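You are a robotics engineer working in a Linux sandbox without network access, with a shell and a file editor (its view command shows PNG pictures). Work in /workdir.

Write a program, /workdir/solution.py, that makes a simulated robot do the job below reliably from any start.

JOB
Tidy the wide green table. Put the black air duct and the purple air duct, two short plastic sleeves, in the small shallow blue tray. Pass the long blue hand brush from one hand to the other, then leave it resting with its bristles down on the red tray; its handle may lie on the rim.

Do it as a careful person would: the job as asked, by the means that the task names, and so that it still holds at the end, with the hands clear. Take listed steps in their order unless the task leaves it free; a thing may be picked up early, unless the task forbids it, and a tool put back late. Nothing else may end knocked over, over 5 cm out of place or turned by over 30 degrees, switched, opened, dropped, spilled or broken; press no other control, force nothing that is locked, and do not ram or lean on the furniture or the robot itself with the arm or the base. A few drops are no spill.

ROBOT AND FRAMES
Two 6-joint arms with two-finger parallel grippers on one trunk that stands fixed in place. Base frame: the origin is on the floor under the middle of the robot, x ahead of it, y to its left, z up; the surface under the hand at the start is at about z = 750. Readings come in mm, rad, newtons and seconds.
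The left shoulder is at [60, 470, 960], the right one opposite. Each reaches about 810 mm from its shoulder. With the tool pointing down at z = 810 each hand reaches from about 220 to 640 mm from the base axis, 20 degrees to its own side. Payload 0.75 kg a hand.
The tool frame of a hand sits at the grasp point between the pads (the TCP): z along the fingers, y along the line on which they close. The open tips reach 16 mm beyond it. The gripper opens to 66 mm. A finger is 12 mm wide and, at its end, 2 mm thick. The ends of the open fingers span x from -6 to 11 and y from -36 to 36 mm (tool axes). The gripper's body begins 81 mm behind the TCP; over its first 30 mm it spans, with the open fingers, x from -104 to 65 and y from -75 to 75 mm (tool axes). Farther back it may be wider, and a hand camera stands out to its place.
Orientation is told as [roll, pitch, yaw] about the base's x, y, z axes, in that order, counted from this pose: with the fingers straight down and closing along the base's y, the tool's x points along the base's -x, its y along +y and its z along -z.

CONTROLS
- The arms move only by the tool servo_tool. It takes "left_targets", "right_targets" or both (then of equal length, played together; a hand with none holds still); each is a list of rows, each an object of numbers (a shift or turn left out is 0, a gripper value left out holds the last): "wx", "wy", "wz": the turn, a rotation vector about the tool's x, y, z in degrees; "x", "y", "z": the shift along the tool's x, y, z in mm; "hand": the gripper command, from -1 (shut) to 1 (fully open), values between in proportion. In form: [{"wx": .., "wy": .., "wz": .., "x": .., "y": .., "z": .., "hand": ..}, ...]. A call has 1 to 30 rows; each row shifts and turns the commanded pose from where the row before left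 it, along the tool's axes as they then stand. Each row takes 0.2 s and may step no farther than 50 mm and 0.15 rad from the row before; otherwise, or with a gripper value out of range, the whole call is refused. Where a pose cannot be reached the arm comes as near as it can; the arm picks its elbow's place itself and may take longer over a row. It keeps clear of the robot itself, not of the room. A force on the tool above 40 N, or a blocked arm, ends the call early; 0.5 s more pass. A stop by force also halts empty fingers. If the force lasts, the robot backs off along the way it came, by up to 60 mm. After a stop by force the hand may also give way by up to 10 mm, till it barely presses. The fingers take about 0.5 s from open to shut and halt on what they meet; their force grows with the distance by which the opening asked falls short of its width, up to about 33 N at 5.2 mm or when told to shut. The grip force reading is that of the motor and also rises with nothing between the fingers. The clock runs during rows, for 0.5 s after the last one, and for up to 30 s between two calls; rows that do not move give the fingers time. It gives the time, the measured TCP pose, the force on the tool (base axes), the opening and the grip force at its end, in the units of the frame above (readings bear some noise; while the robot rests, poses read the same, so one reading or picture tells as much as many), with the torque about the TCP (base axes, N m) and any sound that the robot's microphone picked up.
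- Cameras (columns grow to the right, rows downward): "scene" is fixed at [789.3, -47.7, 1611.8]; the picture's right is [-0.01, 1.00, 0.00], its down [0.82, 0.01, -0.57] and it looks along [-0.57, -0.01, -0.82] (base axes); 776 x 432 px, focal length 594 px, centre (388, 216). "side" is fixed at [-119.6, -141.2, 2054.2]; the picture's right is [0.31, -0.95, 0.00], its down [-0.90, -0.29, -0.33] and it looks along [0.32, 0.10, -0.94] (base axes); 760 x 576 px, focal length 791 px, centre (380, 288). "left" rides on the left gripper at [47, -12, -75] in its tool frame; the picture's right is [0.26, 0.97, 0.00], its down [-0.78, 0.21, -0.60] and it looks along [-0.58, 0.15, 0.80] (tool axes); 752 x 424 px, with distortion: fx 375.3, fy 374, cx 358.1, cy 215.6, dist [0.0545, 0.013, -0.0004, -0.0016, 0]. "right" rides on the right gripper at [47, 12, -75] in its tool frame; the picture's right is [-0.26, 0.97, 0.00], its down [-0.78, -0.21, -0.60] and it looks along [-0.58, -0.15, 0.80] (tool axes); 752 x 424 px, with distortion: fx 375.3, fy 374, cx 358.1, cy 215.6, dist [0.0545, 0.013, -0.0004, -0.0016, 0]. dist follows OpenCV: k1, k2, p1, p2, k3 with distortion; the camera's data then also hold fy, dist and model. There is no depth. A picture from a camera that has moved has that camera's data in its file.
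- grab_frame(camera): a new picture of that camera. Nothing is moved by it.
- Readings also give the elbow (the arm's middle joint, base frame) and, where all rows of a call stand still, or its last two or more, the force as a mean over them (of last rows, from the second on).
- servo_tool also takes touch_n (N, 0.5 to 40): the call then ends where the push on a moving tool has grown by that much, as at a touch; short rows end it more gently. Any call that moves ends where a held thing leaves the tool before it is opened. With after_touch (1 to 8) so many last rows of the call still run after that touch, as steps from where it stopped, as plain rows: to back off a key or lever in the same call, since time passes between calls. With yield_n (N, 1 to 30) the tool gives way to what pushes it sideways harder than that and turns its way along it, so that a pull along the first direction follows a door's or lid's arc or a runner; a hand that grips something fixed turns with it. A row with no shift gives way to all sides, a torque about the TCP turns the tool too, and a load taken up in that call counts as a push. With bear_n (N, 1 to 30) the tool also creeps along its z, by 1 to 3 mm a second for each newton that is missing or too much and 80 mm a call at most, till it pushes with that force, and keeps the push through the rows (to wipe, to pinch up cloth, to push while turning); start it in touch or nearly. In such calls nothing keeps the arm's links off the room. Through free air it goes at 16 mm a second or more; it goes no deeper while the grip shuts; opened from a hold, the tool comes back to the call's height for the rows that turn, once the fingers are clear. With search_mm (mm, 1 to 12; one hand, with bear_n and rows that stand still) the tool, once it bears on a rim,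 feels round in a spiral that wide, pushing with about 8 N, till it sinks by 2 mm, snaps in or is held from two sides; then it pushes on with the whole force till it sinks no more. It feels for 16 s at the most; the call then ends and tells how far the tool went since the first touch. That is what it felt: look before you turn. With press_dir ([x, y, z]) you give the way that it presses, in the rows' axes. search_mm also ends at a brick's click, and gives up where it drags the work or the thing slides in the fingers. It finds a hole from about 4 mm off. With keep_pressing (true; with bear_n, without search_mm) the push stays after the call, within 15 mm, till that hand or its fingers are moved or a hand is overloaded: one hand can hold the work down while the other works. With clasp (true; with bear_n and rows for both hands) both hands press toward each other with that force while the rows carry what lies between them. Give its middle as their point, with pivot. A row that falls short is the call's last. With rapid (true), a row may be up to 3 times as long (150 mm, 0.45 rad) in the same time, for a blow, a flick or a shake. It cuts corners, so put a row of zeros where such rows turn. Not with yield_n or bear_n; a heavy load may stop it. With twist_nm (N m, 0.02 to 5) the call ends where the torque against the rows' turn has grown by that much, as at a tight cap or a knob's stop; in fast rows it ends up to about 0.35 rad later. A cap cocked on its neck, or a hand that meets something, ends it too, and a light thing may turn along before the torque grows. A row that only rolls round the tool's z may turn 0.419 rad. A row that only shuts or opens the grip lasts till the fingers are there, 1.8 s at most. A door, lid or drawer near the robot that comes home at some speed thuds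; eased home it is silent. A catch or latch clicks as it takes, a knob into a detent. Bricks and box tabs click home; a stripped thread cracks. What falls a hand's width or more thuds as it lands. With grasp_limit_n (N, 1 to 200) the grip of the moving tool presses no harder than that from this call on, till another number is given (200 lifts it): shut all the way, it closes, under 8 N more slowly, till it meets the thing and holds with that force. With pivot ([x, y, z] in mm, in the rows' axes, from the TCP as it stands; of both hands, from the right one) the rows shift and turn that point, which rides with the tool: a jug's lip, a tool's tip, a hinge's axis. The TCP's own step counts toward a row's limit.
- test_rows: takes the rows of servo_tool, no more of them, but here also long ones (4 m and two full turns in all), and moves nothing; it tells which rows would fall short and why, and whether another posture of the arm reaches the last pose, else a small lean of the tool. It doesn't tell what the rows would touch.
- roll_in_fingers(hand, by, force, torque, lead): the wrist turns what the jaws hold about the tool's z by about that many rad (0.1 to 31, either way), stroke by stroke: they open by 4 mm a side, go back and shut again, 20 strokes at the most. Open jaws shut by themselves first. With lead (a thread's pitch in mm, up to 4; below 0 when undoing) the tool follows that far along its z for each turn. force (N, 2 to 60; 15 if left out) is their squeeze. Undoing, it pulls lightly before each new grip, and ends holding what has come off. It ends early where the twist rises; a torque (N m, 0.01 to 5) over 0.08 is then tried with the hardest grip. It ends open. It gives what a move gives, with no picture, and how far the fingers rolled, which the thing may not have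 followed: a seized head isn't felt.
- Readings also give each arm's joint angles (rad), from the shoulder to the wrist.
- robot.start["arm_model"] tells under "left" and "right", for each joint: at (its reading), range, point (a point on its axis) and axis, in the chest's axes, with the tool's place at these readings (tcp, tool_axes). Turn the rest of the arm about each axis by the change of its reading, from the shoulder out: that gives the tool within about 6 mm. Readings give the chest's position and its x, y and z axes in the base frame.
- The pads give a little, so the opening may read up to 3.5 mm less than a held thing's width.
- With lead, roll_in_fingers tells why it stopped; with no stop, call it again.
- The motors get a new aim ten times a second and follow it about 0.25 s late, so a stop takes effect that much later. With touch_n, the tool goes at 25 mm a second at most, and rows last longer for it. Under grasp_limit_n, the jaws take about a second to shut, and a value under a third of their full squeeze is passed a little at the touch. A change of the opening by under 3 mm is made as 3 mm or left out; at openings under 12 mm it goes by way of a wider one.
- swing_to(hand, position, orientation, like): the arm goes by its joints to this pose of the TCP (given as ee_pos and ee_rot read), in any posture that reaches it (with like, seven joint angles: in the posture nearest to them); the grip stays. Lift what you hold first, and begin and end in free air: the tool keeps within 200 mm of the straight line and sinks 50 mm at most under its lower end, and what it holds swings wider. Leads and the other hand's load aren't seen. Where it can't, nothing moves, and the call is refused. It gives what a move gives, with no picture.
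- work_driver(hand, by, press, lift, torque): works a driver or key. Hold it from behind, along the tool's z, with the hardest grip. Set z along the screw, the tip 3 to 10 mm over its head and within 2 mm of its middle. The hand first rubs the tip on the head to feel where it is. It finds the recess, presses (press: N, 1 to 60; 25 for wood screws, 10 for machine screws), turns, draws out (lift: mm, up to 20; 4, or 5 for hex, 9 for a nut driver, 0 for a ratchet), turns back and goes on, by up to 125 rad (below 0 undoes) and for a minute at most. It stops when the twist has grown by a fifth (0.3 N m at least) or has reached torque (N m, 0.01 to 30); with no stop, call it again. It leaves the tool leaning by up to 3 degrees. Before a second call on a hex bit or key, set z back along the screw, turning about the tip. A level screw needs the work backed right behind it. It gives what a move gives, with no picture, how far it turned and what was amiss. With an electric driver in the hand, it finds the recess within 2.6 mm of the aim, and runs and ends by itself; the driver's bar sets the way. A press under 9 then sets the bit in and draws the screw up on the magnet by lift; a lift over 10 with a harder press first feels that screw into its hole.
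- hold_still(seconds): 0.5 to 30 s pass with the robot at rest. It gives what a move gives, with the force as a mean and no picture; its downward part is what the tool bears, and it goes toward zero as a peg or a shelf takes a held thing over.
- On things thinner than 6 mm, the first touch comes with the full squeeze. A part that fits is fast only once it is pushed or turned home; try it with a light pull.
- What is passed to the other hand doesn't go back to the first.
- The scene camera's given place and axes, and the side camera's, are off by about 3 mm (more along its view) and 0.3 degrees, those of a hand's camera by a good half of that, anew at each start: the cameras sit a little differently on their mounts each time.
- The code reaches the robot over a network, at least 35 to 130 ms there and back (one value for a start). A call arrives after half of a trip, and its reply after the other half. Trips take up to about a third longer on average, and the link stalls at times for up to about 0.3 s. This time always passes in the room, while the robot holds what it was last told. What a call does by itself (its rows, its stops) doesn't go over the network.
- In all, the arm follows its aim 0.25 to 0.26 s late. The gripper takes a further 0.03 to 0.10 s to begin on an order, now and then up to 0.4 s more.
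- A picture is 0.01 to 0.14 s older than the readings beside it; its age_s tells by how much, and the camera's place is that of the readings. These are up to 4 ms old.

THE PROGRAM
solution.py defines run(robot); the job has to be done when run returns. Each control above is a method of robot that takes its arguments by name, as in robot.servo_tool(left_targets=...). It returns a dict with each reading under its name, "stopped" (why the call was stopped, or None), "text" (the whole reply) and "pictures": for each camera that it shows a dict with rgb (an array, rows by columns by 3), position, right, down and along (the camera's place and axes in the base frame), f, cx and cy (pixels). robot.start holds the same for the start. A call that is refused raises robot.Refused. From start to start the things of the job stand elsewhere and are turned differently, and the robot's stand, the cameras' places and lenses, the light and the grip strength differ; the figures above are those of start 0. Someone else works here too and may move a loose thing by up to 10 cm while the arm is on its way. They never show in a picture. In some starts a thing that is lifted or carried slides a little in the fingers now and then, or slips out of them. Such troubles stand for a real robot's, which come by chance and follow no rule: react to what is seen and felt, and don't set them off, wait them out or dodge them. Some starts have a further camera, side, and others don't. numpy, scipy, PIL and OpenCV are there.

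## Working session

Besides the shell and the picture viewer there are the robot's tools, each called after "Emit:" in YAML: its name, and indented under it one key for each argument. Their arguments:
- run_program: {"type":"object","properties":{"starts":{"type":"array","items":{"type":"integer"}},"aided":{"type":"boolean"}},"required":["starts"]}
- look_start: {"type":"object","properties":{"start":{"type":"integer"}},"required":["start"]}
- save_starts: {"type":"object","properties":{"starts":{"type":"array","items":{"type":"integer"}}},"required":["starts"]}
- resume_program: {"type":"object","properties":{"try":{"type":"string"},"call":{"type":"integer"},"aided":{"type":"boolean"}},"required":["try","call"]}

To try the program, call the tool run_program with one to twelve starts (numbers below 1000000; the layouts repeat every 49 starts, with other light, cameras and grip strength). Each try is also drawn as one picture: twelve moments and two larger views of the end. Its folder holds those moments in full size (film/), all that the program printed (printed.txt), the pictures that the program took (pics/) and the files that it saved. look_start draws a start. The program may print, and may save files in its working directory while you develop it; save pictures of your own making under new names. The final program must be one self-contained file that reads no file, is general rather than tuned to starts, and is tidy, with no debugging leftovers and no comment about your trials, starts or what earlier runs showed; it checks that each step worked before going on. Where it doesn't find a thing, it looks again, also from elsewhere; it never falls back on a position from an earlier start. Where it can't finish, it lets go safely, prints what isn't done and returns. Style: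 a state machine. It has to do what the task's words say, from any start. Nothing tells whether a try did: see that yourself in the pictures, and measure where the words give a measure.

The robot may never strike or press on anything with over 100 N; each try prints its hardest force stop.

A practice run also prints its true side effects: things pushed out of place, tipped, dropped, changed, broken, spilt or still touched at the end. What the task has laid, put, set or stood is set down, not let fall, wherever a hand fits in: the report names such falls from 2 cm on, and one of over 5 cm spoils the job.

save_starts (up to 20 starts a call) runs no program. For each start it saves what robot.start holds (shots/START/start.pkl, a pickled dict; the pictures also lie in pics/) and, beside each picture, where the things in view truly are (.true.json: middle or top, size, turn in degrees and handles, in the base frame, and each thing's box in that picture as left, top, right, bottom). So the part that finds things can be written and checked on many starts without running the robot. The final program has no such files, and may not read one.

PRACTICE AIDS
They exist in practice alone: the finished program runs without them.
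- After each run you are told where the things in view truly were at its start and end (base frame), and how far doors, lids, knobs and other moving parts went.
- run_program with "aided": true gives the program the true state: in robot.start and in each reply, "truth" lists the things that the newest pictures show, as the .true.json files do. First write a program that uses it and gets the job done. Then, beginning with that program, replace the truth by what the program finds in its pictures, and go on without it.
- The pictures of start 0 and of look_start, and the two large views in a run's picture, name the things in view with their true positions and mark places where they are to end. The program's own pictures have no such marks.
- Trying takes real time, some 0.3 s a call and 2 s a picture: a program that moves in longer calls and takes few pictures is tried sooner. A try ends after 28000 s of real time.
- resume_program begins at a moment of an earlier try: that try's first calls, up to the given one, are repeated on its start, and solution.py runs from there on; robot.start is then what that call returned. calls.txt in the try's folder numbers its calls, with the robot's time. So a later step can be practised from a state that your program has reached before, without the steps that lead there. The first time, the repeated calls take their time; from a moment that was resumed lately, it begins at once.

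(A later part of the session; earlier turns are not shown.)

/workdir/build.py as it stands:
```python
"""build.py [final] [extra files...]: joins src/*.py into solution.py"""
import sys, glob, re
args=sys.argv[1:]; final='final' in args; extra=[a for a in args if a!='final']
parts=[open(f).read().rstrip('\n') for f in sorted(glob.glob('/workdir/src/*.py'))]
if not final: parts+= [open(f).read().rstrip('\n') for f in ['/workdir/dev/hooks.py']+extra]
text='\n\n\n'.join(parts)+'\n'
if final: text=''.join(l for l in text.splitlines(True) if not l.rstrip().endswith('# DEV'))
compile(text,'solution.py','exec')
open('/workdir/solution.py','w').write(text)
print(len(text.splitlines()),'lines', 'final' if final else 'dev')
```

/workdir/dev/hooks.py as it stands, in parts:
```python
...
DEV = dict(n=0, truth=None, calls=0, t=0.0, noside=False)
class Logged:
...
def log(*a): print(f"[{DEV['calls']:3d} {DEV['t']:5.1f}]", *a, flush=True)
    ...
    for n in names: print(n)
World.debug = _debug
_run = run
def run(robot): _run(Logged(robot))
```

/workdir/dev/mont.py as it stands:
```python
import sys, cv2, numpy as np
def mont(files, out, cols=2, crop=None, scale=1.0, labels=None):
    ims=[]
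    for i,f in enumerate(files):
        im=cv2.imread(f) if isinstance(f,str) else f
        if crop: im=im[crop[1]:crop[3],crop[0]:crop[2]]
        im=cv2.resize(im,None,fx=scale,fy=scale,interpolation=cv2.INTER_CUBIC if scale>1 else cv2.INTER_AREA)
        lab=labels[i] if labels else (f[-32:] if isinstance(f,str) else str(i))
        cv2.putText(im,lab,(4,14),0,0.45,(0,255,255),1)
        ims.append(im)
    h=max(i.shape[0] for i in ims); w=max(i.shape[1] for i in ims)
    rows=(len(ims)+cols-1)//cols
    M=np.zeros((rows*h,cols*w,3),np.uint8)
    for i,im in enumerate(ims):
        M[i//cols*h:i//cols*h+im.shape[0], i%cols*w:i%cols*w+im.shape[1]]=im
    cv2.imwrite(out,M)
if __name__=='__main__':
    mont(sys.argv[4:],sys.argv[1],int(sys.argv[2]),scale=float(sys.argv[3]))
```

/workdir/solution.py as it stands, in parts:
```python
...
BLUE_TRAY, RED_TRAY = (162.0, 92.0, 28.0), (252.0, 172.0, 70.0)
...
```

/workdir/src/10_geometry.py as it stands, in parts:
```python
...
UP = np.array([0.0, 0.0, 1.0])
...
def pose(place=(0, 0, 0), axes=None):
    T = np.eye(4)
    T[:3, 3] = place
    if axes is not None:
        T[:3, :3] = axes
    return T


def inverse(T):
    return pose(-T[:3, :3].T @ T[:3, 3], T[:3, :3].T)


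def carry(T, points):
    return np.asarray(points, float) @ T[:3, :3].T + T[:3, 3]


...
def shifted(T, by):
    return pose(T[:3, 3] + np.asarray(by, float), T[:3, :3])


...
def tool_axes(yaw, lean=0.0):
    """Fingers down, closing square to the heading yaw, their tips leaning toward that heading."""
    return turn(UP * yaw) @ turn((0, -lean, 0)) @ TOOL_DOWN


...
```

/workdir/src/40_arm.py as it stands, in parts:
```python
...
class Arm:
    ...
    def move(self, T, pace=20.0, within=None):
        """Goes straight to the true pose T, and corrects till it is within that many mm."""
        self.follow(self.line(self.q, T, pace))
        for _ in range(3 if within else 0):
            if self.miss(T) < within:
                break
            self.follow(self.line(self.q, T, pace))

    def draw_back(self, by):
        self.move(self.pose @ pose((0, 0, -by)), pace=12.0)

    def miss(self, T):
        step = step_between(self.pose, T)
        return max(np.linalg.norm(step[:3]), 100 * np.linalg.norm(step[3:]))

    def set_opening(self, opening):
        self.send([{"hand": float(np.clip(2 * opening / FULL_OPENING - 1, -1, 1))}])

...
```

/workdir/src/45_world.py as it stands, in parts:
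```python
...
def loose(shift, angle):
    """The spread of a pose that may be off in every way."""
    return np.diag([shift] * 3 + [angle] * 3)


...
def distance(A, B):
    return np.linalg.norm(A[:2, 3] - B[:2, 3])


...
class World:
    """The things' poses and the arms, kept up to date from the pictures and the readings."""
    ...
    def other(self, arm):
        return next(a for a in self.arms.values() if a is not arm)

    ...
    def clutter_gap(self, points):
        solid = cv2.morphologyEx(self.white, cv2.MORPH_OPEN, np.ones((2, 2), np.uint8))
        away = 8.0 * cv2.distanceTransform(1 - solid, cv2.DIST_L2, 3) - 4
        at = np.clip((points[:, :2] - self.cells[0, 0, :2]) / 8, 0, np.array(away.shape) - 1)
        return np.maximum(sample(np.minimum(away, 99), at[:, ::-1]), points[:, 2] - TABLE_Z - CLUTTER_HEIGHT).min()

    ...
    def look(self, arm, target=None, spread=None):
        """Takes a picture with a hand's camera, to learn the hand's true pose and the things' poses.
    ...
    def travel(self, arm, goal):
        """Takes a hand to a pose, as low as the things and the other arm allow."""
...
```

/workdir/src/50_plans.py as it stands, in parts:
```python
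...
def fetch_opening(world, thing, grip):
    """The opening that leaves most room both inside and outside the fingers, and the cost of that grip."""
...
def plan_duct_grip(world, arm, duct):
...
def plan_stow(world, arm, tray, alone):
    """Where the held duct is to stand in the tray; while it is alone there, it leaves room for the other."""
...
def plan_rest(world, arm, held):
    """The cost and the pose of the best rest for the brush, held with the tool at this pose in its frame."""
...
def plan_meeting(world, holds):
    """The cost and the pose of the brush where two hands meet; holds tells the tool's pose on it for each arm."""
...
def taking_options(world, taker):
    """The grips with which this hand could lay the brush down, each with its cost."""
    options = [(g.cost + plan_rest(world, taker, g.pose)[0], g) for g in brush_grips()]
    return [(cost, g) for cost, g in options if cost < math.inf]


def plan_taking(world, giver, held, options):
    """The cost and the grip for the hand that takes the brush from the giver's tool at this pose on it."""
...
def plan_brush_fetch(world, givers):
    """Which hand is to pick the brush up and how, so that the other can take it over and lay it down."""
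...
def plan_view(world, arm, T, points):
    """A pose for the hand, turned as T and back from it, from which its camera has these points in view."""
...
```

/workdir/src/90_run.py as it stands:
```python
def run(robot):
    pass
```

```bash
        line+=f" => {giver.side} o{fetch_opening(w,b,g)[1]:.0f} sp{giver.link.spare(b.pose@g.pose):.0f} take {desc(g2)} sp{tk.link.spare(T@g2.pose):.0f} y{np.degrees(yaw_of(T)):.0f}"
    print(line,f'{t1-t0:.1f}s {time.time()-t1:.1f}s',flush=True)
E
export OMP_NUM_THREADS=1 OPENBLAS_NUM_THREADS=1; (python3 dev/t_plan.py 0 25 > dev/a.txt 2>&1 &) ; python3 dev/t_plan.py 25 49 > dev/b.txt 2>&1; sleep 8; cat dev/a.txt dev/b.txt
```

```text
/workdir/src/45_world.py:80: RuntimeWarning: overflow encountered in multiply
  away = 8.0 * cv2.distanceTransform(1 - solid, cv2.DIST_L2, 3) - 4
186 1808
0: l0 o66 c0.0 st5 | l0 o66 c0.0 st5 | l:inf None; r:33.0 rear 10F; => right o41 sp153 take front 40N sp35 y-75 0.7s 5.8s
1: l0 o66 c0.0 st5 | l0 o66 c0.0 st5 | l:inf None; r:2.3 rear 15F; => right o56 sp274 take front 40N sp58 y-83 0.4s 7.9s
2: l0 o66 c0.0 st5 | l10 o66 c0.0 st5 | l:8.9 front 40N; r:19.2 rear 15F; => left o56 sp18 take rear 15F sp122 y90 0.6s 7.6s
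3: l0 o66 c0.0 st5 | l10 o66 c0.0 st5 | l:23.3 front 10F; r:5.3 rear 0F; => right o49 sp276 take front 35F sp45 y-90 0.6s 8.8s
4: l0 o66 c0.0 st5 | l10 o66 c0.0 st5 | l:inf None; r:19.2 rear 15F; => right o56 sp380 take front 50N sp24 y-75 0.7s 5.9s
5: l0 o66 c0.0 st5 | l10 o66 c0.0 st5 | l:inf None; r:inf None; 0.6s 5.2s
6: l0 o66 c0.0 st5 | l10 o66 c0.0 st5 | l:inf None; r:48.2 rear 10F; => right o41 sp194 take front 50N sp24 y-75 0.7s 5.4s
7: l10 o66 c0.0 st5 | l20 o66 c0.0 st5 | l:1.2 rear 25F; r:12.2 rear 15F; => left o56 sp50 take front 15F sp168 y90 0.6s 7.3s
8: l0 o66 c0.0 st5 | l20 o66 c0.0 st5 | l:13.1 front 25F; r:16.8 rear 0F; => left o44 sp58 take rear 15F sp150 y-90 0.6s 7.0s
9: l0 o66 c0.0 st5 | l30 o66 c0.0 st4 | l:inf None; r:19.2 rear 15F; => right o56 sp213 take front 50N sp24 y-75 0.5s 4.6s
10: l0 o66 c0.0 st5 | l10 o66 c0.0 st5 | l:1.6 front 25N; r:4.0 rear 15F; => left o56 sp106 take rear 25F sp65 y90 0.4s 6.4s
11: l0 o66 c0.0 st5 | l0 o66 c0.0 st5 | l:7.3 front 40N; r:4.1 rear 10F; => right o56 sp355 take front 40N sp35 y-75 0.5s 5.5s
12: l0 o66 c0.0 st5 | l30 o66 c0.0 st4 | l:inf None; r:48.2 rear 10F; => right o41 sp194 take front 50N sp24 y-75 0.5s 4.3s
13: l0 o66 c0.0 st5 | l30 o66 c0.0 st5 | l:5.0 rear 25F; r:12.2 rear 15F; => left o56 sp25 take front 15F sp167 y90 0.4s 4.7s
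14: l0 o66 c0.0 st5 | l0 o66 c0.0 st5 | l:40.7 rear 15N; r:30.5 rear 10F; => right o41 sp179 take front 40N sp58 y-83 0.8s 8.5s
15: l0 o66 c0.0 st5 | l0 o66 c0.0 st5 | l:5.9 front 25N; r:11.5 front 5F; => left o56 sp41 take rear 25F sp97 y90 1.3s 8.7s
16: l0 o66 c0.0 st5 | l10 o66 c0.0 st5 | l:3.1 rear 25F; r:12.2 rear 15F; => left o56 sp33 take front 15F sp168 y90 0.4s 5.4s
17: l0 o66 c0.0 st5 | l10 o66 c0.0 st5 | l:1.7 front 25N; r:4.0 rear 15F; => left o56 sp48 take rear 25F sp65 y90 0.4s 5.9s
18: l0 o66 c0.0 st5 | l0 o66 c0.0 st5 | l:7.3 rear 25F; r:4.6 rear 5F; => right o56 sp189 take front 40N sp35 y-75 0.5s 5.8s
19: l0 o66 c0.0 st5 | l20 o66 c0.0 st5 | l:inf None; r:19.2 rear 15F; => right o56 sp261 take front 50N sp24 y-75 0.4s 4.0s
20: l0 o66 c0.0 st5 | l20 o66 c0.0 st5 | l:0.8 rear 25F; r:4.0 rear 15F; => left o56 sp115 take front 15F sp214 y90 0.5s 5.4s
21: l0 o66 c0.0 st5 | l10 o66 c0.0 st5 | l:inf None; r:48.2 rear 10F; => right o41 sp194 take front 50N sp24 y-75 0.4s 4.0s
22: l0 o66 c0.0 st5 | l0 o66 c0.0 st5 | l:inf None; r:8.2 rear 5F; => right o56 sp406 take front 45N sp26 y-83 0.8s 5.3s
23: l0 o66 c0.0 st5 | l20 o66 c0.0 st5 | l:4.3 rear 25F; r:10.2 rear 25F; => left o56 sp28 take front 25N sp113 y90 0.6s 5.0s
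24: l0 o66 c0.0 st5 | l10 o66 c0.0 st5 | l:6.3 rear 15F; r:4.7 rear 5F; => right o49 sp181 take front 40N sp57 y-83 0.6s 6.4s
/workdir/src/45_world.py:80: RuntimeWarning: overflow encountered in multiply
  away = 8.0 * cv2.distanceTransform(1 - solid, cv2.DIST_L2, 3) - 4
186 1808
25: l0 o66 c0.0 st5 | l0 o66 c0.0 st5 | l:29.8 rear 10F; r:29.8 rear 10F; => left o41 sp51 take front 20F sp247 y90 0.7s 7.8s
26: l0 o66 c0.0 st5 | l0 o66 c0.0 st5 | l:inf None; r:11.3 rear 5F; => right o49 sp286 take front 45N sp26 y-83 0.4s 7.0s
27: l0 o66 c0.0 st5 | l10 o66 c0.0 st5 | l:10.3 front 35N; r:4.1 rear 10F; => right o56 sp346 take front 40N sp35 y-75 0.7s 6.9s
28: l0 o66 c0.0 st5 | l30 o66 c0.0 st4 | l:0.7 front 15F; r:12.3 rear 15F; => left o56 sp68 take rear 20F sp158 y-90 0.6s 6.2s
29: l0 o66 c0.0 st5 | l0 o66 c0.0 st5 | l:28.4 rear 10N; r:10.5 front 5F; => right o56 sp248 take rear 25F sp15 y105 1.6s 11.9s
30: l0 o66 c0.0 st5 | l20 o66 c0.0 st5 | l:1.3 rear 25F; r:12.2 rear 15F; => left o56 sp78 take front 15F sp167 y90 0.5s 7.5s
31: l0 o66 c0.3 st5 | l10 o66 c0.0 st5 | l:inf None; r:9.6 rear 10F; => right o49 sp294 take front 45N sp26 y-83 1.4s 9.0s
32: l0 o66 c0.0 st5 | l20 o66 c0.0 st5 | l:18.9 front 30N; r:49.6 rear 5N; => left o41 sp43 take rear 20F sp147 y90 0.6s 8.9s
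33: l0 o66 c0.0 st5 | l10 o66 c0.0 st5 | l:inf None; r:33.0 rear 10F; => right o41 sp153 take front 40N sp35 y-75 0.5s 7.9s
34: l0 o66 c0.0 st5 | l0 o66 c0.0 st5 | l:6.3 rear 25F; r:5.1 rear 5F; => right o49 sp217 take front 40N sp58 y-83 0.8s 6.4s
35: l0 o66 c2.0 st5 | l0 o66 c0.0 st5 | l:3.4 rear 10F; r:3.5 rear 5F; => left o49 sp81 take front 20F sp267 y90 0.7s 10.0s
36: l0 o66 c0.0 st5 | l0 o66 c0.0 st5 | l:6.2 rear 25F; r:3.1 rear 10F; => right o49 sp216 take front 40N sp57 y-83 0.7s 8.3s
37: l0 o66 c0.0 st5 | l0 o66 c0.0 st5 | l:8.0 rear 25F; r:1.5 rear 10F; => right o56 sp220 take front 40N sp57 y-83 0.6s 7.2s
38: l0 o66 c0.0 st5 | l20 o66 c0.0 st5 | l:inf None; r:inf None; 0.4s 3.1s
39: l0 o66 c0.0 st5 | l10 o66 c0.0 st5 | l:inf None; r:21.7 rear 15N; => right o49 sp197 take front 50N sp24 y-75 0.5s 4.5s
40: l20 o66 c0.0 st6 | l0 o66 c0.0 st5 | l:inf None; r:inf None; 1.3s 5.4s
41: l0 o66 c2.0 st5 | l0 o66 c0.0 st5 | l:28.4 rear 10N; r:2.3 front 15F; => right o56 sp327 take rear 25F sp48 y97 0.8s 6.1s
42: l10 o66 c0.0 st5 | l10 o66 c0.0 st5 | l:2.5 front 35N; r:4.0 rear 15F; => left o56 sp54 take rear 15F sp88 y90 0.5s 5.2s
43: l0 o66 c0.0 st5 | l10 o66 c0.0 st5 | l:0.9 rear 25F; r:4.0 rear 15F; => left o56 sp83 take front 15F sp214 y90 0.4s 5.5s
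44: l0 o66 c0.0 st5 | l0 o66 c0.0 st5 | l:24.2 front 45N; r:19.2 rear 15F; => right o56 sp386 take front 50N sp24 y-75 0.4s 3.6s
45: l0 o66 c0.0 st5 | l0 o66 c0.0 st5 | l:32.0 rear 10F; r:30.4 rear 10F; => right o41 sp111 take front 30F sp52 y-83 0.4s 6.0s
46: l0 o66 c0.0 st5 | l0 o66 c0.0 st5 | l:0.7 rear 20F; r:1.0 rear 15F; => left o56 sp54 take front 15F sp194 y90 0.4s 5.0s
47: l0 o66 c2.0 st5 | l0 o66 c0.0 st5 | l:22.0 front 25N; r:1.5 rear 10F; => right o56 sp373 take front 40N sp57 y-83 0.7s 5.6s
48: l0 o66 c0.0 st5 | l10 o66 c0.0 st5 | l:1.1 rear 25F; r:12.3 rear 15F; => left o56 sp65 take front 15F sp167 y90 0.4s 4.6s
```

```bash
cd /workdir; rm src/90_run.py; sed -i 's/away = 8.0 \* cv2.distanceTransform(1 - solid, cv2.DIST_L2, 3) - 4/away = 8.0 * np.minimum(cv2.distanceTransform(1 - solid, cv2.DIST_L2, 3), 12) - 4/; s/sample(np.minimum(away, 99), at/sample(away, at/' src/45_world.py
cat > src/60_job.py <<'E'
# ------------------------------------------------------------------ the job

ORDER = ("black duct", "purple duct", "brush")
MOST_STEPS = 120


class Job:
    """The state machine. Each state is a method that does one step, checks it and returns the next state."""

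    def __init__(self, robot):
        self.robot, self.world = robot, World(robot)
        self.left, self.right = (self.world.arms[side] for side in ("left", "right"))
        self.red, self.blue, self.brush = (self.world.things[name] for name in ("red tray", "blue tray", "brush"))
        self.done = set()        # the things that have been set down in their places
        self.taker = None        # the hand that the brush has been passed to
        self.thing = self.arm = self.grip = None
        self.misses = 0

    def run(self):
        state = self.survey
        for _ in range(MOST_STEPS):
            self.world.debug_state(self, state)  # DEV
            try:
                state = state()
            except Stopped:
                state = self.recover
            if state is None:
                return
        self.give_up()

    def park(self, arm):
        sign = 1 if arm is self.left else -1
        spot = pose((340, sign * 400, 980), tool_axes(-sign * 0.25))
        if distance(arm.pose, spot) > 30:
            self.world.travel(arm, spot)

    def survey(self):
        self.world.survey()
        return self.choose

    def choose(self):
        waiting = [self.world.things[name] for name in ORDER if name not in self.done]
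        if not waiting:
            return self.check
        self.thing = waiting[0]
        tray = self.red if self.thing is self.brush else self.blue
        return self.search if self.thing.pose is None or tray.pose is None else self.approach

    def search(self):
        self.misses += 1
        if self.misses > 4:
            return self.give_up
        for arm in (self.left, self.right):
            self.park(arm)
        return self.survey

    def approach(self):
        world, thing = self.world, self.thing
        if thing is self.brush:
            self.arm, self.grip = plan_brush_fetch(world, [self.left, self.right])
        else:
            self.arm, self.grip = self.left, plan_duct_grip(world, self.left, thing)
        if self.grip is None:
            return self.give_up
        self.park(world.other(self.arm))
        expected = thing.pose
        world.travel(self.arm, plan_view(world, self.arm, thing.pose @ self.grip.pose, carry(thing.pose, thing.points)))
        if not world.look(self.arm, thing):
            thing.not_at.append(expected)
            thing.pose = None
            return self.survey
        return self.pick if distance(thing.pose, expected) < 22 else self.approach

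    def reach_in(self, arm, thing, grip, opening):
        """Brings the open fingers round the thing, looking on the way; tells whether they got there."""
        world = self.world
        expected = thing.pose
        if abs(arm.opening - opening) > 2:
            arm.set_opening(opening)
        arm.move(thing.pose @ grip.pose @ pose((0, 0, -STAND_OFF - 6)), within=8.0)
        for back in (STAND_OFF - 10, 0.0, 0.0):
            if not world.look(arm, thing) or distance(thing.pose, expected) > 15:
                return False
            expected = thing.pose
            goal = thing.pose @ grip.pose @ pose((0, 0, -back))
            if arm.miss(goal) < 3.5:
                break
            arm.move(goal, pace=9.0, within=2.0)
        return arm.miss(goal) < 5

    def shut_on(self, arm, thing, width):
        """Shuts the fingers; tells whether they hold something of that width."""
        arm.set_opening(0.0)
        if abs(arm.opening - width) > 5:
            return False
        arm.load, arm.grip = thing, inverse(arm.pose) @ thing.pose
        return True

    def let_go(self, arm, side):
        """Opens the fingers by so much a side and draws them back."""
        if arm.load:
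            arm.load.pose = arm.pose @ arm.grip
        arm.load = None
        arm.set_opening(arm.opening + 2 * side)
        arm.draw_back(50)

    def pick(self):
        world, arm, thing = self.world, self.arm, self.thing
        opening = fetch_opening(world, thing, self.grip)[1]
        if opening is None:
            return self.approach
        if not self.reach_in(arm, thing, self.grip, opening):
            arm.draw_back(60)
            return self.approach
        if not self.shut_on(arm, thing, self.grip.width):
            arm.set_opening(opening)
            arm.draw_back(60)
            return self.approach
        arm.move(shifted(arm.pose, 15 * UP), pace=8.0)
        return self.present if thing is self.brush else self.stow

    def holds(self, arm):
        return arm.load is not None and arm.opening > 15

    def stow(self):
        world, arm, duct = self.world, self.arm, self.thing
        alone = not self.done
        for _ in range(3):
            expected = self.blue.pose
            place = plan_stow(world, arm, self.blue, alone)
            if place is None:
                return self.give_up
            in_tray = inverse(self.blue.pose) @ place
            world.travel(arm, shifted(place @ inverse(arm.grip), UP * (BLUE_TRAY[2] + 12)))
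            if not self.holds(arm):
                return self.recover
            if world.look(arm, self.blue) and distance(self.blue.pose, expected) < 15:
                break
        else:
            return self.give_up
        goal = self.blue.pose @ in_tray @ inverse(arm.grip)
        arm.move(shifted(goal, UP * (BLUE_TRAY[2] + 4)), pace=9.0, within=2.5)
        arm.move(shifted(goal, -1.0 * UP), pace=7.0)
        self.let_go(arm, 4.5)
        self.done.add(duct.name)
        world.look(arm, duct)
        return self.choose

    def present(self):
        world, giver = self.world, self.arm
        held = inverse(giver.grip)
        self.grip = plan_taking(world, giver, held, taking_options(world, world.other(giver)))[1]
        if self.grip is None:
            return self.give_up
        meeting = plan_meeting(world, {giver: held, world.other(giver): self.grip.pose})[1]
        world.travel(giver, meeting @ held)
        if not self.holds(giver):
            return self.recover
        world.look(giver)
        return self.take_over

    def take_over(self):
        world, giver, brush = self.world, self.arm, self.brush
        taker = world.other(giver)
        world.travel(taker, plan_view(world, taker, brush.pose @ self.grip.pose, carry(brush.pose, brush.points)))
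        if not self.holds(giver):
            return self.recover
        world.look(taker, brush)
        if not (self.reach_in(taker, brush, self.grip, HEAD_WIDTH + 22) and self.shut_on(taker, brush, HEAD_WIDTH)):
            taker.set_opening(HEAD_WIDTH + 22)
            taker.draw_back(60)
            return self.take_over
        self.arm = self.taker = taker
        self.let_go(giver, 11)
        self.park(giver)
        return self.lay

    def lay(self):
        world, arm = self.world, self.arm
        for _ in range(3):
            expected = self.red.pose
            rest = plan_rest(world, arm, inverse(arm.grip))[1]
            if rest is None:
                return self.give_up
            in_tray = inverse(self.red.pose) @ rest
            world.travel(arm, shifted(rest @ inverse(arm.grip), UP * (RED_TRAY[2] + 10)))
            if not self.holds(arm):
                return self.recover
            if world.look(arm, self.red) and distance(self.red.pose, expected) < 15:
                break
        else:
            return self.give_up
        goal = self.red.pose @ in_tray @ inverse(arm.grip)
        arm.move(shifted(goal, 20 * UP), pace=12.0, within=4.0)
        arm.move(shifted(goal, -2.0 * UP), pace=6.0)
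        self.let_go(arm, 7)
        self.done.add("brush")
        world.look(arm, self.brush, loose(5.0, 0.05))
        return self.choose

    def recover(self):
        return self.give_up

    def check(self):
        for arm in (self.left, self.right):
            self.park(arm)
        print("The job is done.")

    def give_up(self):
        print("Not done:", ", ".join(name for name in ORDER if name not in self.done))


def run(robot):
    Job(robot).run()
E
python3 - <<'E'
s=open('/workdir/dev/hooks.py').read()
s=s.replace("World.debug = _debug","""World.debug = _debug
def _desc(g):
    if g is None: return 'None'
    return f"{g.end} {np.degrees(np.arccos(min(1,-g.pose[2,2]))):.0f}{'F' if g.pose[0,0]*(1 if g.end=='front' else -1)>0 else 'N'}"
World.debug_plans = lambda self, plans: log('plans', *[f"{a.side}:{c:.1f} {_desc(g)};" for c, g, a in plans])
World.debug_route = lambda self, arm, r: log(f'route {arm.side} room {r[0]:.0f} from', r[1][:3, 3], 'to', r[3][:3, 3], len(r[2]))
World.debug_state = lambda self, job, state: log('==', state.__name__, job.thing and job.thing.name, job.arm and job.arm.side, _desc(job.grip), 'open', job.left.opening, job.right.opening)""")
s=s.replace("def run(robot): _run(Logged(robot))","""def run(robot):
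    import io, contextlib, traceback
    with open('log.txt', 'w') as f:
        with contextlib.redirect_stdout(f):
            try: _run(Logged(robot))
            except Exception: print(traceback.format_exc())
    lines = open('log.txt').read().splitlines()
    print(' '.join(l.split('==')[1].split()[0] for l in lines if '==' in l))
    print('\\n'.join([l[:200] for l in lines if 'STOP' in l][:5] + lines[-1:] if lines[-1] else lines[-8:]))""")
open('/workdir/dev/hooks.py','w').write(s)
E
python3 build.py
```

```text
1470 lines dev
```

Emit:
run_program:
  starts: [7]
  aided: true

```text
start 7: the program ran to its end; ended at 61 s after 51 calls; force stops 0; side effects: none; picture: runs/008_start7/film.png
truly, at the start (base frame, mm): air duct middle [479.0, 91.0, 763.0], turned -75.0 degrees; blue tray middle [456.0, 197.0, 764.0], turned 172.0 degrees; air duct middle [476.0, 2.0, 763.0], turned 154.0 degrees; hand brush middle [301.0, -128.0, 789.0], turned -86.0 degrees; red reject tray middle [475.0, -200.0, 785.0], turned -90.0 degrees; fan power button middle [576.0, 195.0, 773.0], slid to -0.0 (shut 0.0, open 2.0); battery cell middle [595.0, 147.0, 768.0], turned -90.0 degrees; fan housing middle [595.0, 190.0, 774.0], turned -90.0 degrees; fan housing middle [589.0, -70.0, 774.0], turned -95.0 degrees; air duct middle [670.0, 150.0, 763.0], turned -90.0 degrees; motor shaft middle [672.0, -5.0, 780.0], turned to 0.0 degrees (shut 0.0, open 360.0); handle cover middle [598.0, 336.0, 760.0], turned -6.0 degrees; impeller middle [672.0, 255.0, 789.0], turned -90.0 degrees; motor core middle [672.0, -5.0, 764.0], turned -90.0 degrees; cell spring middle [583.0, -146.0, 764.0], slid to -0.0 (shut 0.0, open 3.0); handle cover middle [601.0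, 336.0, 754.0], turned -3.0 degrees
truly, at the end (base frame, mm): air duct middle [423.0, 203.0, 767.0], turned 80.0 degrees; blue tray middle [456.0, 197.0, 764.0], turned 172.0 degrees; air duct middle [432.0, 118.0, 763.0], turned 118.0 degrees; hand brush middle [301.0, -128.0, 789.0], turned -86.0 degrees; red reject tray middle [475.0, -200.0, 785.0], turned -90.0 degrees; fan power button middle [570.0, -65.0, 773.0], slid to -0.0 (shut 0.0, open 2.0); fan housing middle [589.0, -70.0, 774.0], turned -95.0 degrees; battery cell middle [595.0, 147.0, 768.0], turned -90.0 degrees; motor shaft middle [672.0, -5.0, 780.0], turned to 0.0 degrees (shut 0.0, open 360.0); fan housing middle [595.0, 190.0, 774.0], turned -90.0 degrees; motor core middle [672.0, -5.0, 764.0], turned -90.0 degrees; air duct middle [670.0, 150.0, 763.0], turned -90.0 degrees; cell spring middle [583.0, -146.0, 764.0], slid to -0.0 (shut 0.0, open 3.0); air duct middle [692.0, -85.0, 763.0], turned -90.0 degrees; impeller middle [655.0, -160.0, 757.0], turned -90.0 degrees; handle cover middle [745.0, 105.0, 751.0], turned -73.0 degrees
truly, parts that move: fan power button slides from 0 (shut) to 2 (open) mm: -0 at the start, -0 to -0 on the way, -0 at the end; motor shaft turns from 0 (shut) to 360 (open) degrees: 0 at the start, 0 to 0 on the way, 0 at the end; cell spring slides from 0 (shut) to 3 (open) mm: -0 at the start, -0 to 1.3 on the way, -0 at the end
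survey choose approach pick approach approach pick stow choose approach pick stow recover give_up
[ 51  60.5] STOP servo_tool stopped in row 3 (left hand): the held thing left the tool; the commanded pose is now the measured one | time_s: 60.5 / left_ee_pos: [488.9, 43.8, 817.3] / left_ee_rot: [-0
Not done: purple duct, brush
```

```bash
cd /workdir; cat runs/008_start7/log.txt | cut -c1-170; python3 dev/mont.py dev/m1.png 3 0.7 runs/008_start7/dbg_0{03,04,05,06,07,08,09,10,11,12,13,14}.jpg
```

```text
[  0   0.0] == survey None None None open 66.0 66.0
[  2   0.0] pic 1 scene
     red tray [ 478.5 -200.1  785. ] rpy[-0. -0. 90.] err[ 3.5 -0.1 -0. ] yaw -90.0 tilt 0 157/160/160
     blue tray [457.2 191.4 764. ] rpy[  0.    0.  172.5] err[ 1.2 -5.6  0. ] yaw 172.0 tilt 0 85/93/93
     brush [ 303.4 -126.6  789. ] rpy[-0.   0.  93.4] err[ 2.4  1.4 -0. ] yaw -86.0 tilt 0 154/163/163
     purple duct [479.6   2.4 763. ] rpy[ 0. -0. -0.] err[ 3.6  0.4 -0. ] yaw 154.0 tilt 0 27/42/46
     black duct [484.8  91.9 763. ] rpy[-0.  0. -0.] err[ 5.8  0.9 -0. ] yaw -75.0 tilt 0 25/46/46
[  2   0.0] pic 2 side
     red tray [ 478.9 -200.8  785. ] rpy[ 0.  -0.  90.2] err[ 3.9 -0.8 -0. ] yaw -90.0 tilt 0 168/170/170
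     blue tray [457.4 195.4 764. ] rpy[  0.    0.  172.3] err[ 1.4 -1.6  0. ] yaw 172.0 tilt 0 75/75/86
     brush [ 304.2 -127.6  789. ] rpy[-0.  -0.  93.7] err[ 3.2  0.4 -0. ] yaw -86.0 tilt 0 148/148/163
     purple duct [479.3   2.1 763. ] rpy[ 0. -0. -0.] err[ 3.3  0.1 -0. ] yaw 154.0 tilt 0 40/40/40
     black duct [483.7  90.2 763. ] rpy[-0. -0.  0.] err[ 4.7 -0.8 -0. ] yaw -75.0 tilt 0 40/40/40
[  2   0.0] == choose None None None open 66.0 66.0
[  2   0.0] == approach black duct None None open 66.0 66.0
[  2   0.0] route right room 40 from [ 310.  -171.2 1079. ] to [ 340. -400.  980.] 7
[  3   7.6] route left room 40 from [337.4 108.1 978. ] to [468.4 120.8 869.3] 7
[  5  11.1] pic 3  left at [467.9 121.2 870.5] skew [-1.   1.8  0.1] [ 2.3 -1.1 -0.6]
     red tray [ 479.3 -200.6  785. ] rpy[ 0.  -0.  90.4] err[ 4.3 -0.6  0. ] yaw -90.0 tilt 0 55/57/165
     blue tray [458.2 195.9 764. ] rpy[  0.    0.  172.5] err[ 2.2 -1.1 -0. ] yaw 172.0 tilt 0 20/20/84
     brush [ 304.2 -126.6  789. ] rpy[-0.  -0.  93.3] err[ 3.2  1.4 -0. ] yaw -86.0 tilt 0 0/0/162
     purple duct [479.6   1.  763. ] rpy[ 0. -0.  0.] err[ 3.6 -1.  -0. ] yaw 154.0 tilt 0 27/28/48
     black duct [482.4  90.  763. ] rpy[-0.  0. -0.] err[ 3.4 -1.  -0. ] yaw -75.0 tilt 0 37/42/42
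[  5  11.1] == pick black duct left None 10F open 66.0 66.0
[  7  13.1] pic 4  left at [480.7  95.1 815.2] skew [-1.2  2.1 -0.5] [ 2.  -1.3 -0.8]
     red tray [ 479.6 -201.7  785. ] rpy[ 0.  -0.  90.1] err[ 4.6 -1.7  0. ] yaw -90.0 tilt 0 21/23/139
     blue tray [457.8 195.8 764. ] rpy[  0.    0.  172.4] err[ 1.8 -1.2 -0. ] yaw 172.0 tilt 0 14/14/88
     brush [ 304.2 -126.6  789. ] rpy[-0.  -0.  93.3] err[ 3.2  1.4 -0. ] yaw -86.0 tilt 0 0/0/157
     purple duct [480.    1.3 762.9] rpy[ 0. -0.  0.] err[ 4.  -0.7 -0.1] yaw 154.0 tilt 0 24/25/47
     black duct [482.3  90.4 763. ] rpy[ 0.  0. -0.] err[ 3.3 -0.6  0. ] yaw -75.0 tilt 0 36/39/43
[  9  14.6] pic 5  left at [482.9  91.  800.8] skew [-1.2  2.3 -0.5] [ 1.9 -1.2 -0.8]
     red tray [ 479.7 -201.8  785. ] rpy[-0.  -0.  89.9] err[ 4.7 -1.8  0. ] yaw -90.0 tilt 0 17/20/133
     blue tray [457.5 195.7 764. ] rpy[  0.    0.  172.5] err[ 1.5 -1.3 -0. ] yaw 172.0 tilt 0 12/12/88
     brush [ 304.2 -126.6  789. ] rpy[-0.  -0.  93.3] err[ 3.2  1.4 -0. ] yaw -86.0 tilt 0 0/0/160
     purple duct [480.2   1.2 762.9] rpy[ 0. -0.  0.] err[ 4.2 -0.8 -0.1] yaw 154.0 tilt 0 22/25/48
     black duct [482.2  90.5 763. ] rpy[ 0.  0. -0.] err[ 3.2 -0.5  0. ] yaw -75.0 tilt 0 37/40/44
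[ 11  16.3] pic 6  left at [483.7  87.2 774.5] skew [-1.3  2.3 -0.1] [ 1.8 -1.1 -0.8]
     red tray [ 479.8 -202.6  785. ] rpy[-0.  -0.  89.8] err[ 4.8 -2.6  0. ] yaw -90.0 tilt 0 13/14/125
     blue tray [457.4 196.2 764. ] rpy[  0.    0.  172.3] err[ 1.4 -0.8 -0. ] yaw 172.0 tilt 0 11/11/90
     brush [ 304.2 -126.6  789. ] rpy[-0.  -0.  93.3] err[ 3.2  1.4 -0. ] yaw -86.0 tilt 0 0/0/156
     purple duct [480.3   1.  762.9] rpy[ 0. -0.  0.] err[ 4.3 -1.  -0.1] yaw 154.0 tilt 0 24/26/49
     black duct [482.   90.6 763. ] rpy[ 0.  0. -0.] err[ 3.  -0.4  0. ] yaw -75.0 tilt 0 43/45/45
[ 14  21.1] == approach black duct left None 10F open 66.0 66.0
[ 14  21.1] route left room 37 from [478.3  94.3 832. ] to [458.5 114.2 869.3] 2
[ 16  22.2] pic 7  left at [457.7 112.8 870.5] skew [-1.9  1.4  1. ] [ 2.2 -1.  -0.7]
     red tray [ 479.5 -201.3  785. ] rpy[-0.  -0.  90.2] err[ 4.5 -1.3  0. ] yaw -90.0 tilt 0 26/26/165
     blue tray [458.5 196.6 764. ] rpy[  0.   -0.  172.4] err[ 2.5 -0.4 -0. ] yaw 172.0 tilt 0 30/30/86
     brush [ 304.2 -126.6  789. ] rpy[-0.  -0.  93.3] err[ 3.2  1.4 -0. ] yaw -86.0 tilt 0 0/0/164
     purple duct [479.8   0.5 762.9] rpy[ 0. -0.  0.] err[ 3.8 -1.5 -0.1] yaw 154.0 tilt 0 19/21/46
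     black duct [451.2 118.5 763. ] rpy[ 0. -0.  0.] err[ 3.2 -0.5  0. ] yaw 58.0 tilt 0 15/17/39
[ 16  22.2] == approach black duct left None 10F open 66.0 66.0
[ 16  22.2] route left room 40 from [457.7 112.8 870.5] to [451.2 133.5 873.5] 6
[ 18  25.1] pic 8  left at [457.  137.3 872.6] skew [1.  3.2 0.6] [ 2.2 -1.4 -0.4]
     red tray [ 479.4 -201.5  785.1] rpy[-0.  -0.  90.2] err[ 4.4 -1.5  0.1] yaw -90.0 tilt 0 53/56/165
     blue tray [457.8 196.1 764. ] rpy[  0.   -0.  172.4] err[ 1.8 -0.9 -0. ] yaw 172.0 tilt 0 25/25/84
     brush [ 304.2 -126.6  789. ] rpy[-0.  -0.  93.3] err[ 3.2  1.4 -0. ] yaw -86.0 tilt 0 0/0/160
     purple duct [479.8   0.6 762.9] rpy[ 0. -0.  0.] err[ 3.8 -1.4 -0.1] yaw 154.0 tilt 0 46/46/46
     black duct [451.  117.9 763. ] rpy[ 0. -0. -0.] err[ 3.  -1.1  0. ] yaw 58.0 tilt 0 29/40/40
[ 18  25.1] == pick black duct left None 0F open 66.0 66.0
[ 20  27.2] pic 9  left at [450.9 114.3 816.7] skew [1.4 3.3 0.9] [ 2.1 -1.3 -0.7]
     red tray [ 479.5 -201.7  785.1] rpy[ 0.  -0.  90.3] err[ 4.5 -1.7  0.1] yaw -90.0 tilt 0 35/35/142
     blue tray [457.4 195.8 764. ] rpy[  0.   -0.  172.4] err[ 1.4 -1.2 -0. ] yaw 172.0 tilt 0 18/18/84
     brush [ 304.2 -126.6  789. ] rpy[-0.  -0.  93.3] err[ 3.2  1.4 -0. ] yaw -86.0 tilt 0 0/0/158
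     purple duct [479.6   0.8 762.9] rpy[ 0. -0.  0.] err[ 3.6 -1.2 -0.1] yaw 154.0 tilt 0 46/47/47
     black duct [451.  118.2 763. ] rpy[ 0. -0.  0.] err[ 3.  -0.8  0. ] yaw 58.0 tilt 0 31/39/39
[ 25  31.4] pic 10  left at [451.6 113.2 798.3] skew [1.3 2.9 0.6] [ 2.  -1.2 -0.8]
     red tray [ 479.6 -202.   785.1] rpy[ 0.  -0.  90.5] err[ 4.6 -2.   0.1] yaw -90.0 tilt 0 29/29/132
     blue tray [457.2 195.9 764. ] rpy[  0.   -0.  172.3] err[ 1.2 -1.1 -0. ] yaw 172.0 tilt 0 16/16/84
     brush [ 304.2 -126.6  789. ] rpy[-0.  -0.  93.3] err[ 3.2  1.4 -0. ] yaw -86.0 tilt 0 0/0/156
     purple duct [479.6   0.9 762.9] rpy[ 0. -0.  0.] err[ 3.6 -1.1 -0.1] yaw 154.0 tilt 0 46/48/48
     black duct [451.  118.3 763. ] rpy[-0. -0.  0.] err[ 3.  -0.7  0. ] yaw 58.0 tilt 0 32/42/42
[ 28  34.1] pic 11  left at [451.9 112.2 774. ] skew [1.1 2.6 0.8] [ 2.5 -1.  -0.9]
     red tray [ 479.6 -202.   785.1] rpy[ 0.  -0.  90.5] err[ 4.6 -2.   0.1] yaw -90.0 tilt 0 0/0/125
     blue tray [457.1 195.6 764. ] rpy[  0.   -0.  172.4] err[ 1.1 -1.4 -0. ] yaw 172.0 tilt 0 13/13/85
     brush [ 304.2 -126.6  789. ] rpy[-0.  -0.  93.3] err[ 3.2  1.4 -0. ] yaw -86.0 tilt 0 0/0/145
     purple duct [479.5   1.8 762.9] rpy[ 0. -0. -0.] err[ 3.5 -0.2 -0.1] yaw 154.0 tilt 0 29/30/49
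     black duct [451.1 118.3 763. ] rpy[-0. -0.  0.] err[ 3.1 -0.7  0. ] yaw 58.0 tilt 0 30/44/44
[ 30  37.2] == stow black duct left None 0F open 46.9 66.0
[ 30  37.2] route left room 17 from [453.2 111.5 820.2] to [427.7 194.8 820.2] 5
[ 33  40.4] pic 12  left at [425.6 195.4 819.2] skew [-0.8  2.   2.4] [ 2.5 -0.8 -1. ]
     red tray [ 479.6 -202.   785.1] rpy[ 0.  -0.  90.5] err[ 4.6 -2.   0.1] yaw -90.0 tilt 0 0/0/123
     blue tray [458.1 196.2 763.9] rpy[  0.   -0.  172.4] err[ 2.1 -0.8 -0.1] yaw 172.0 tilt 0 32/32/86
     brush [ 304.2 -126.6  789. ] rpy[-0.  -0.  93.3] err[ 3.2  1.4 -0. ] yaw -86.0 tilt 0 0/0/142
     purple duct [479.5   1.4 762.9] rpy[ 0. -0.  0.] err[ 3.5 -0.6 -0.1] yaw 154.0 tilt 0 39/40/50
     black duct [424.8 201.2 807.7] rpy[-0.   0.1 21.7] err[ 1.8 -0.8  0.7] yaw 79.0 tilt 1 29/34/42
[ 38  46.4] pic 13  left at [427.4 195.  828.5] skew [-1.1  1.9  2.6] [ 2.4 -0.9 -1. ]
     red tray [ 479.6 -201.3  785.1] rpy[ 0.  -0.  90.5] err[ 4.6 -1.3  0.1] yaw -90.0 tilt 0 7/7/129
     blue tray [457.9 196.  764. ] rpy[  0.   -0.  172.4] err[ 1.9 -1.  -0. ] yaw 172.0 tilt 0 46/46/86
     brush [ 304.2 -126.6  789. ] rpy[-0.  -0.  93.3] err[ 3.2  1.4 -0. ] yaw -86.0 tilt 0 0/0/143
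     purple duct [479.4   0.8 762.9] rpy[ 0. -0.  0.] err[ 3.4 -1.2 -0.1] yaw 154.0 tilt 0 48/49/49
     black duct [425.  201.2 767.7] rpy[ 0.   0.2 22.3] err[ 2.  -1.8  0.7] yaw 80.0 tilt 0 20/20/38
[ 38  46.4] == choose black duct left None 0F open 56.1 66.0
[ 38  46.4] == approach purple duct left None 0F open 56.1 66.0
[ 38  46.4] route left room 33 from [427.4 195.  828.5] to [443.5  36.6 861.9] 5
[ 40  48.5] pic 14  left at [441.5  38.2 854.8] skew [-1.7  0.4 -0.2] [ 1.9 -0.9 -0.9]
     red tray [ 479.3 -201.3  785. ] rpy[ 0.  -0.  90.3] err[ 4.3 -1.3  0. ] yaw -90.0 tilt 0 53/60/168
     blue tray [458.3 196.1 764. ] rpy[  0.   -0.  172.4] err[ 2.3 -0.9 -0. ] yaw 172.0 tilt 0 8/8/94
     brush [ 304.2 -126.6  789. ] rpy[-0.  -0.  93.3] err[ 3.2  1.4 -0. ] yaw -86.0 tilt 0 0/0/164
     purple duct [480.1   0.7 763. ] rpy[ 0. -0.  0.] err[ 4.1 -1.3 -0. ] yaw 154.0 tilt 0 42/46/46
     black duct [425.  201.2 767.7] rpy[ 0.   0.2 22.3] err[ 2.  -1.8  0.7] yaw 80.0 tilt 0 0/0/47
[ 40  48.5] == pick purple duct left None 20F open 56.1 66.0
[ 43  51.1] pic 15  left at [474.1   7.8 812.6] skew [-1.3 -0.1 -1.1] [ 1.8 -1.3 -0.8]
     red tray [ 479.4 -201.3  785. ] rpy[ 0.   0.  90.1] err[ 4.4 -1.3 -0. ] yaw -90.0 tilt 0 46/49/138
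     blue tray [457.9 196.  764. ] rpy[  0.   -0.  172.4] err[ 1.9 -1.  -0. ] yaw 172.0 tilt 0 0/0/96
     brush [ 304.2 -126.6  789. ] rpy[-0.  -0.  93.3] err[ 3.2  1.4 -0. ] yaw -86.0 tilt 0 0/0/160
     purple duct [480.1   1.  763.1] rpy[ 0. -0.  0.] err[ 4.1 -1.   0.1] yaw 154.0 tilt 0 36/37/45
     black duct [425.  201.2 767.7] rpy[ 0.   0.2 22.3] err[ 2.  -1.8  0.7] yaw 80.0 tilt 0 0/0/48
[ 45  52.7] pic 16  left at [476.3   6.3 799.5] skew [-1.4 -0.  -0.9] [ 1.9 -1.3 -0.8]
     red tray [ 479.4 -201.3  784.9] rpy[ 0.  0. 90.] err[ 4.4 -1.3 -0.1] yaw -90.0 tilt 0 47/47/132
     blue tray [457.9 196.  764. ] rpy[  0.   -0.  172.4] err[ 1.9 -1.  -0. ] yaw 172.0 tilt 0 0/0/96
     brush [ 304.2 -126.6  789. ] rpy[-0.  -0.  93.3] err[ 3.2  1.4 -0. ] yaw -86.0 tilt 0 0/0/159
     purple duct [480.    1.  763.1] rpy[ 0. -0.  0.] err[ 4.  -1.   0.1] yaw 154.0 tilt 0 38/41/46
     black duct [425.  201.2 767.7] rpy[ 0.   0.2 22.3] err[ 2.  -1.8  0.7] yaw 80.0 tilt 0 0/0/49
[ 47  54.3] pic 17  left at [480.8   0.2 775. ] skew [-2.   0.4 -0.5] [ 1.7 -1.6 -0.8]
     red tray [ 480.1 -202.   784.9] rpy[ 0.   0.  89.7] err[ 5.1 -2.  -0.1] yaw -90.0 tilt 0 23/23/125
     blue tray [457.9 196.  764. ] rpy[  0.   -0.  172.4] err[ 1.9 -1.  -0. ] yaw 172.0 tilt 0 0/0/96
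     brush [ 304.2 -126.6  789. ] rpy[-0.  -0.  93.3] err[ 3.2  1.4 -0. ] yaw -86.0 tilt 0 0/0/160
     purple duct [479.8   1.3 763.1] rpy[0. 0. 0.] err[ 3.8 -0.7  0.1] yaw 154.0 tilt 0 44/46/46
     black duct [425.  201.2 767.7] rpy[ 0.   0.2 22.3] err[ 2.  -1.8  0.7] yaw 80.0 tilt 0 0/0/50
[ 49  57.4] == stow purple duct left None 20F open 42.6 66.0
[ 49  57.4] route left room 14 from [484.8  -4.1 812.1] to [491.9 188.1 821.5] 9
[ 51  60.5] STOP servo_tool stopped in row 3 (left hand): the held thing left the tool; the commanded pose is now the measured one | time_s: 60.5 / left_ee_pos: [488.9, 4
[ 51  60.5] == recover purple duct left None 20F open 0.0 66.0
[ 51  60.5] == give_up purple duct left None 20F open 0.0 66.0
Not done: purple duct, brush
```

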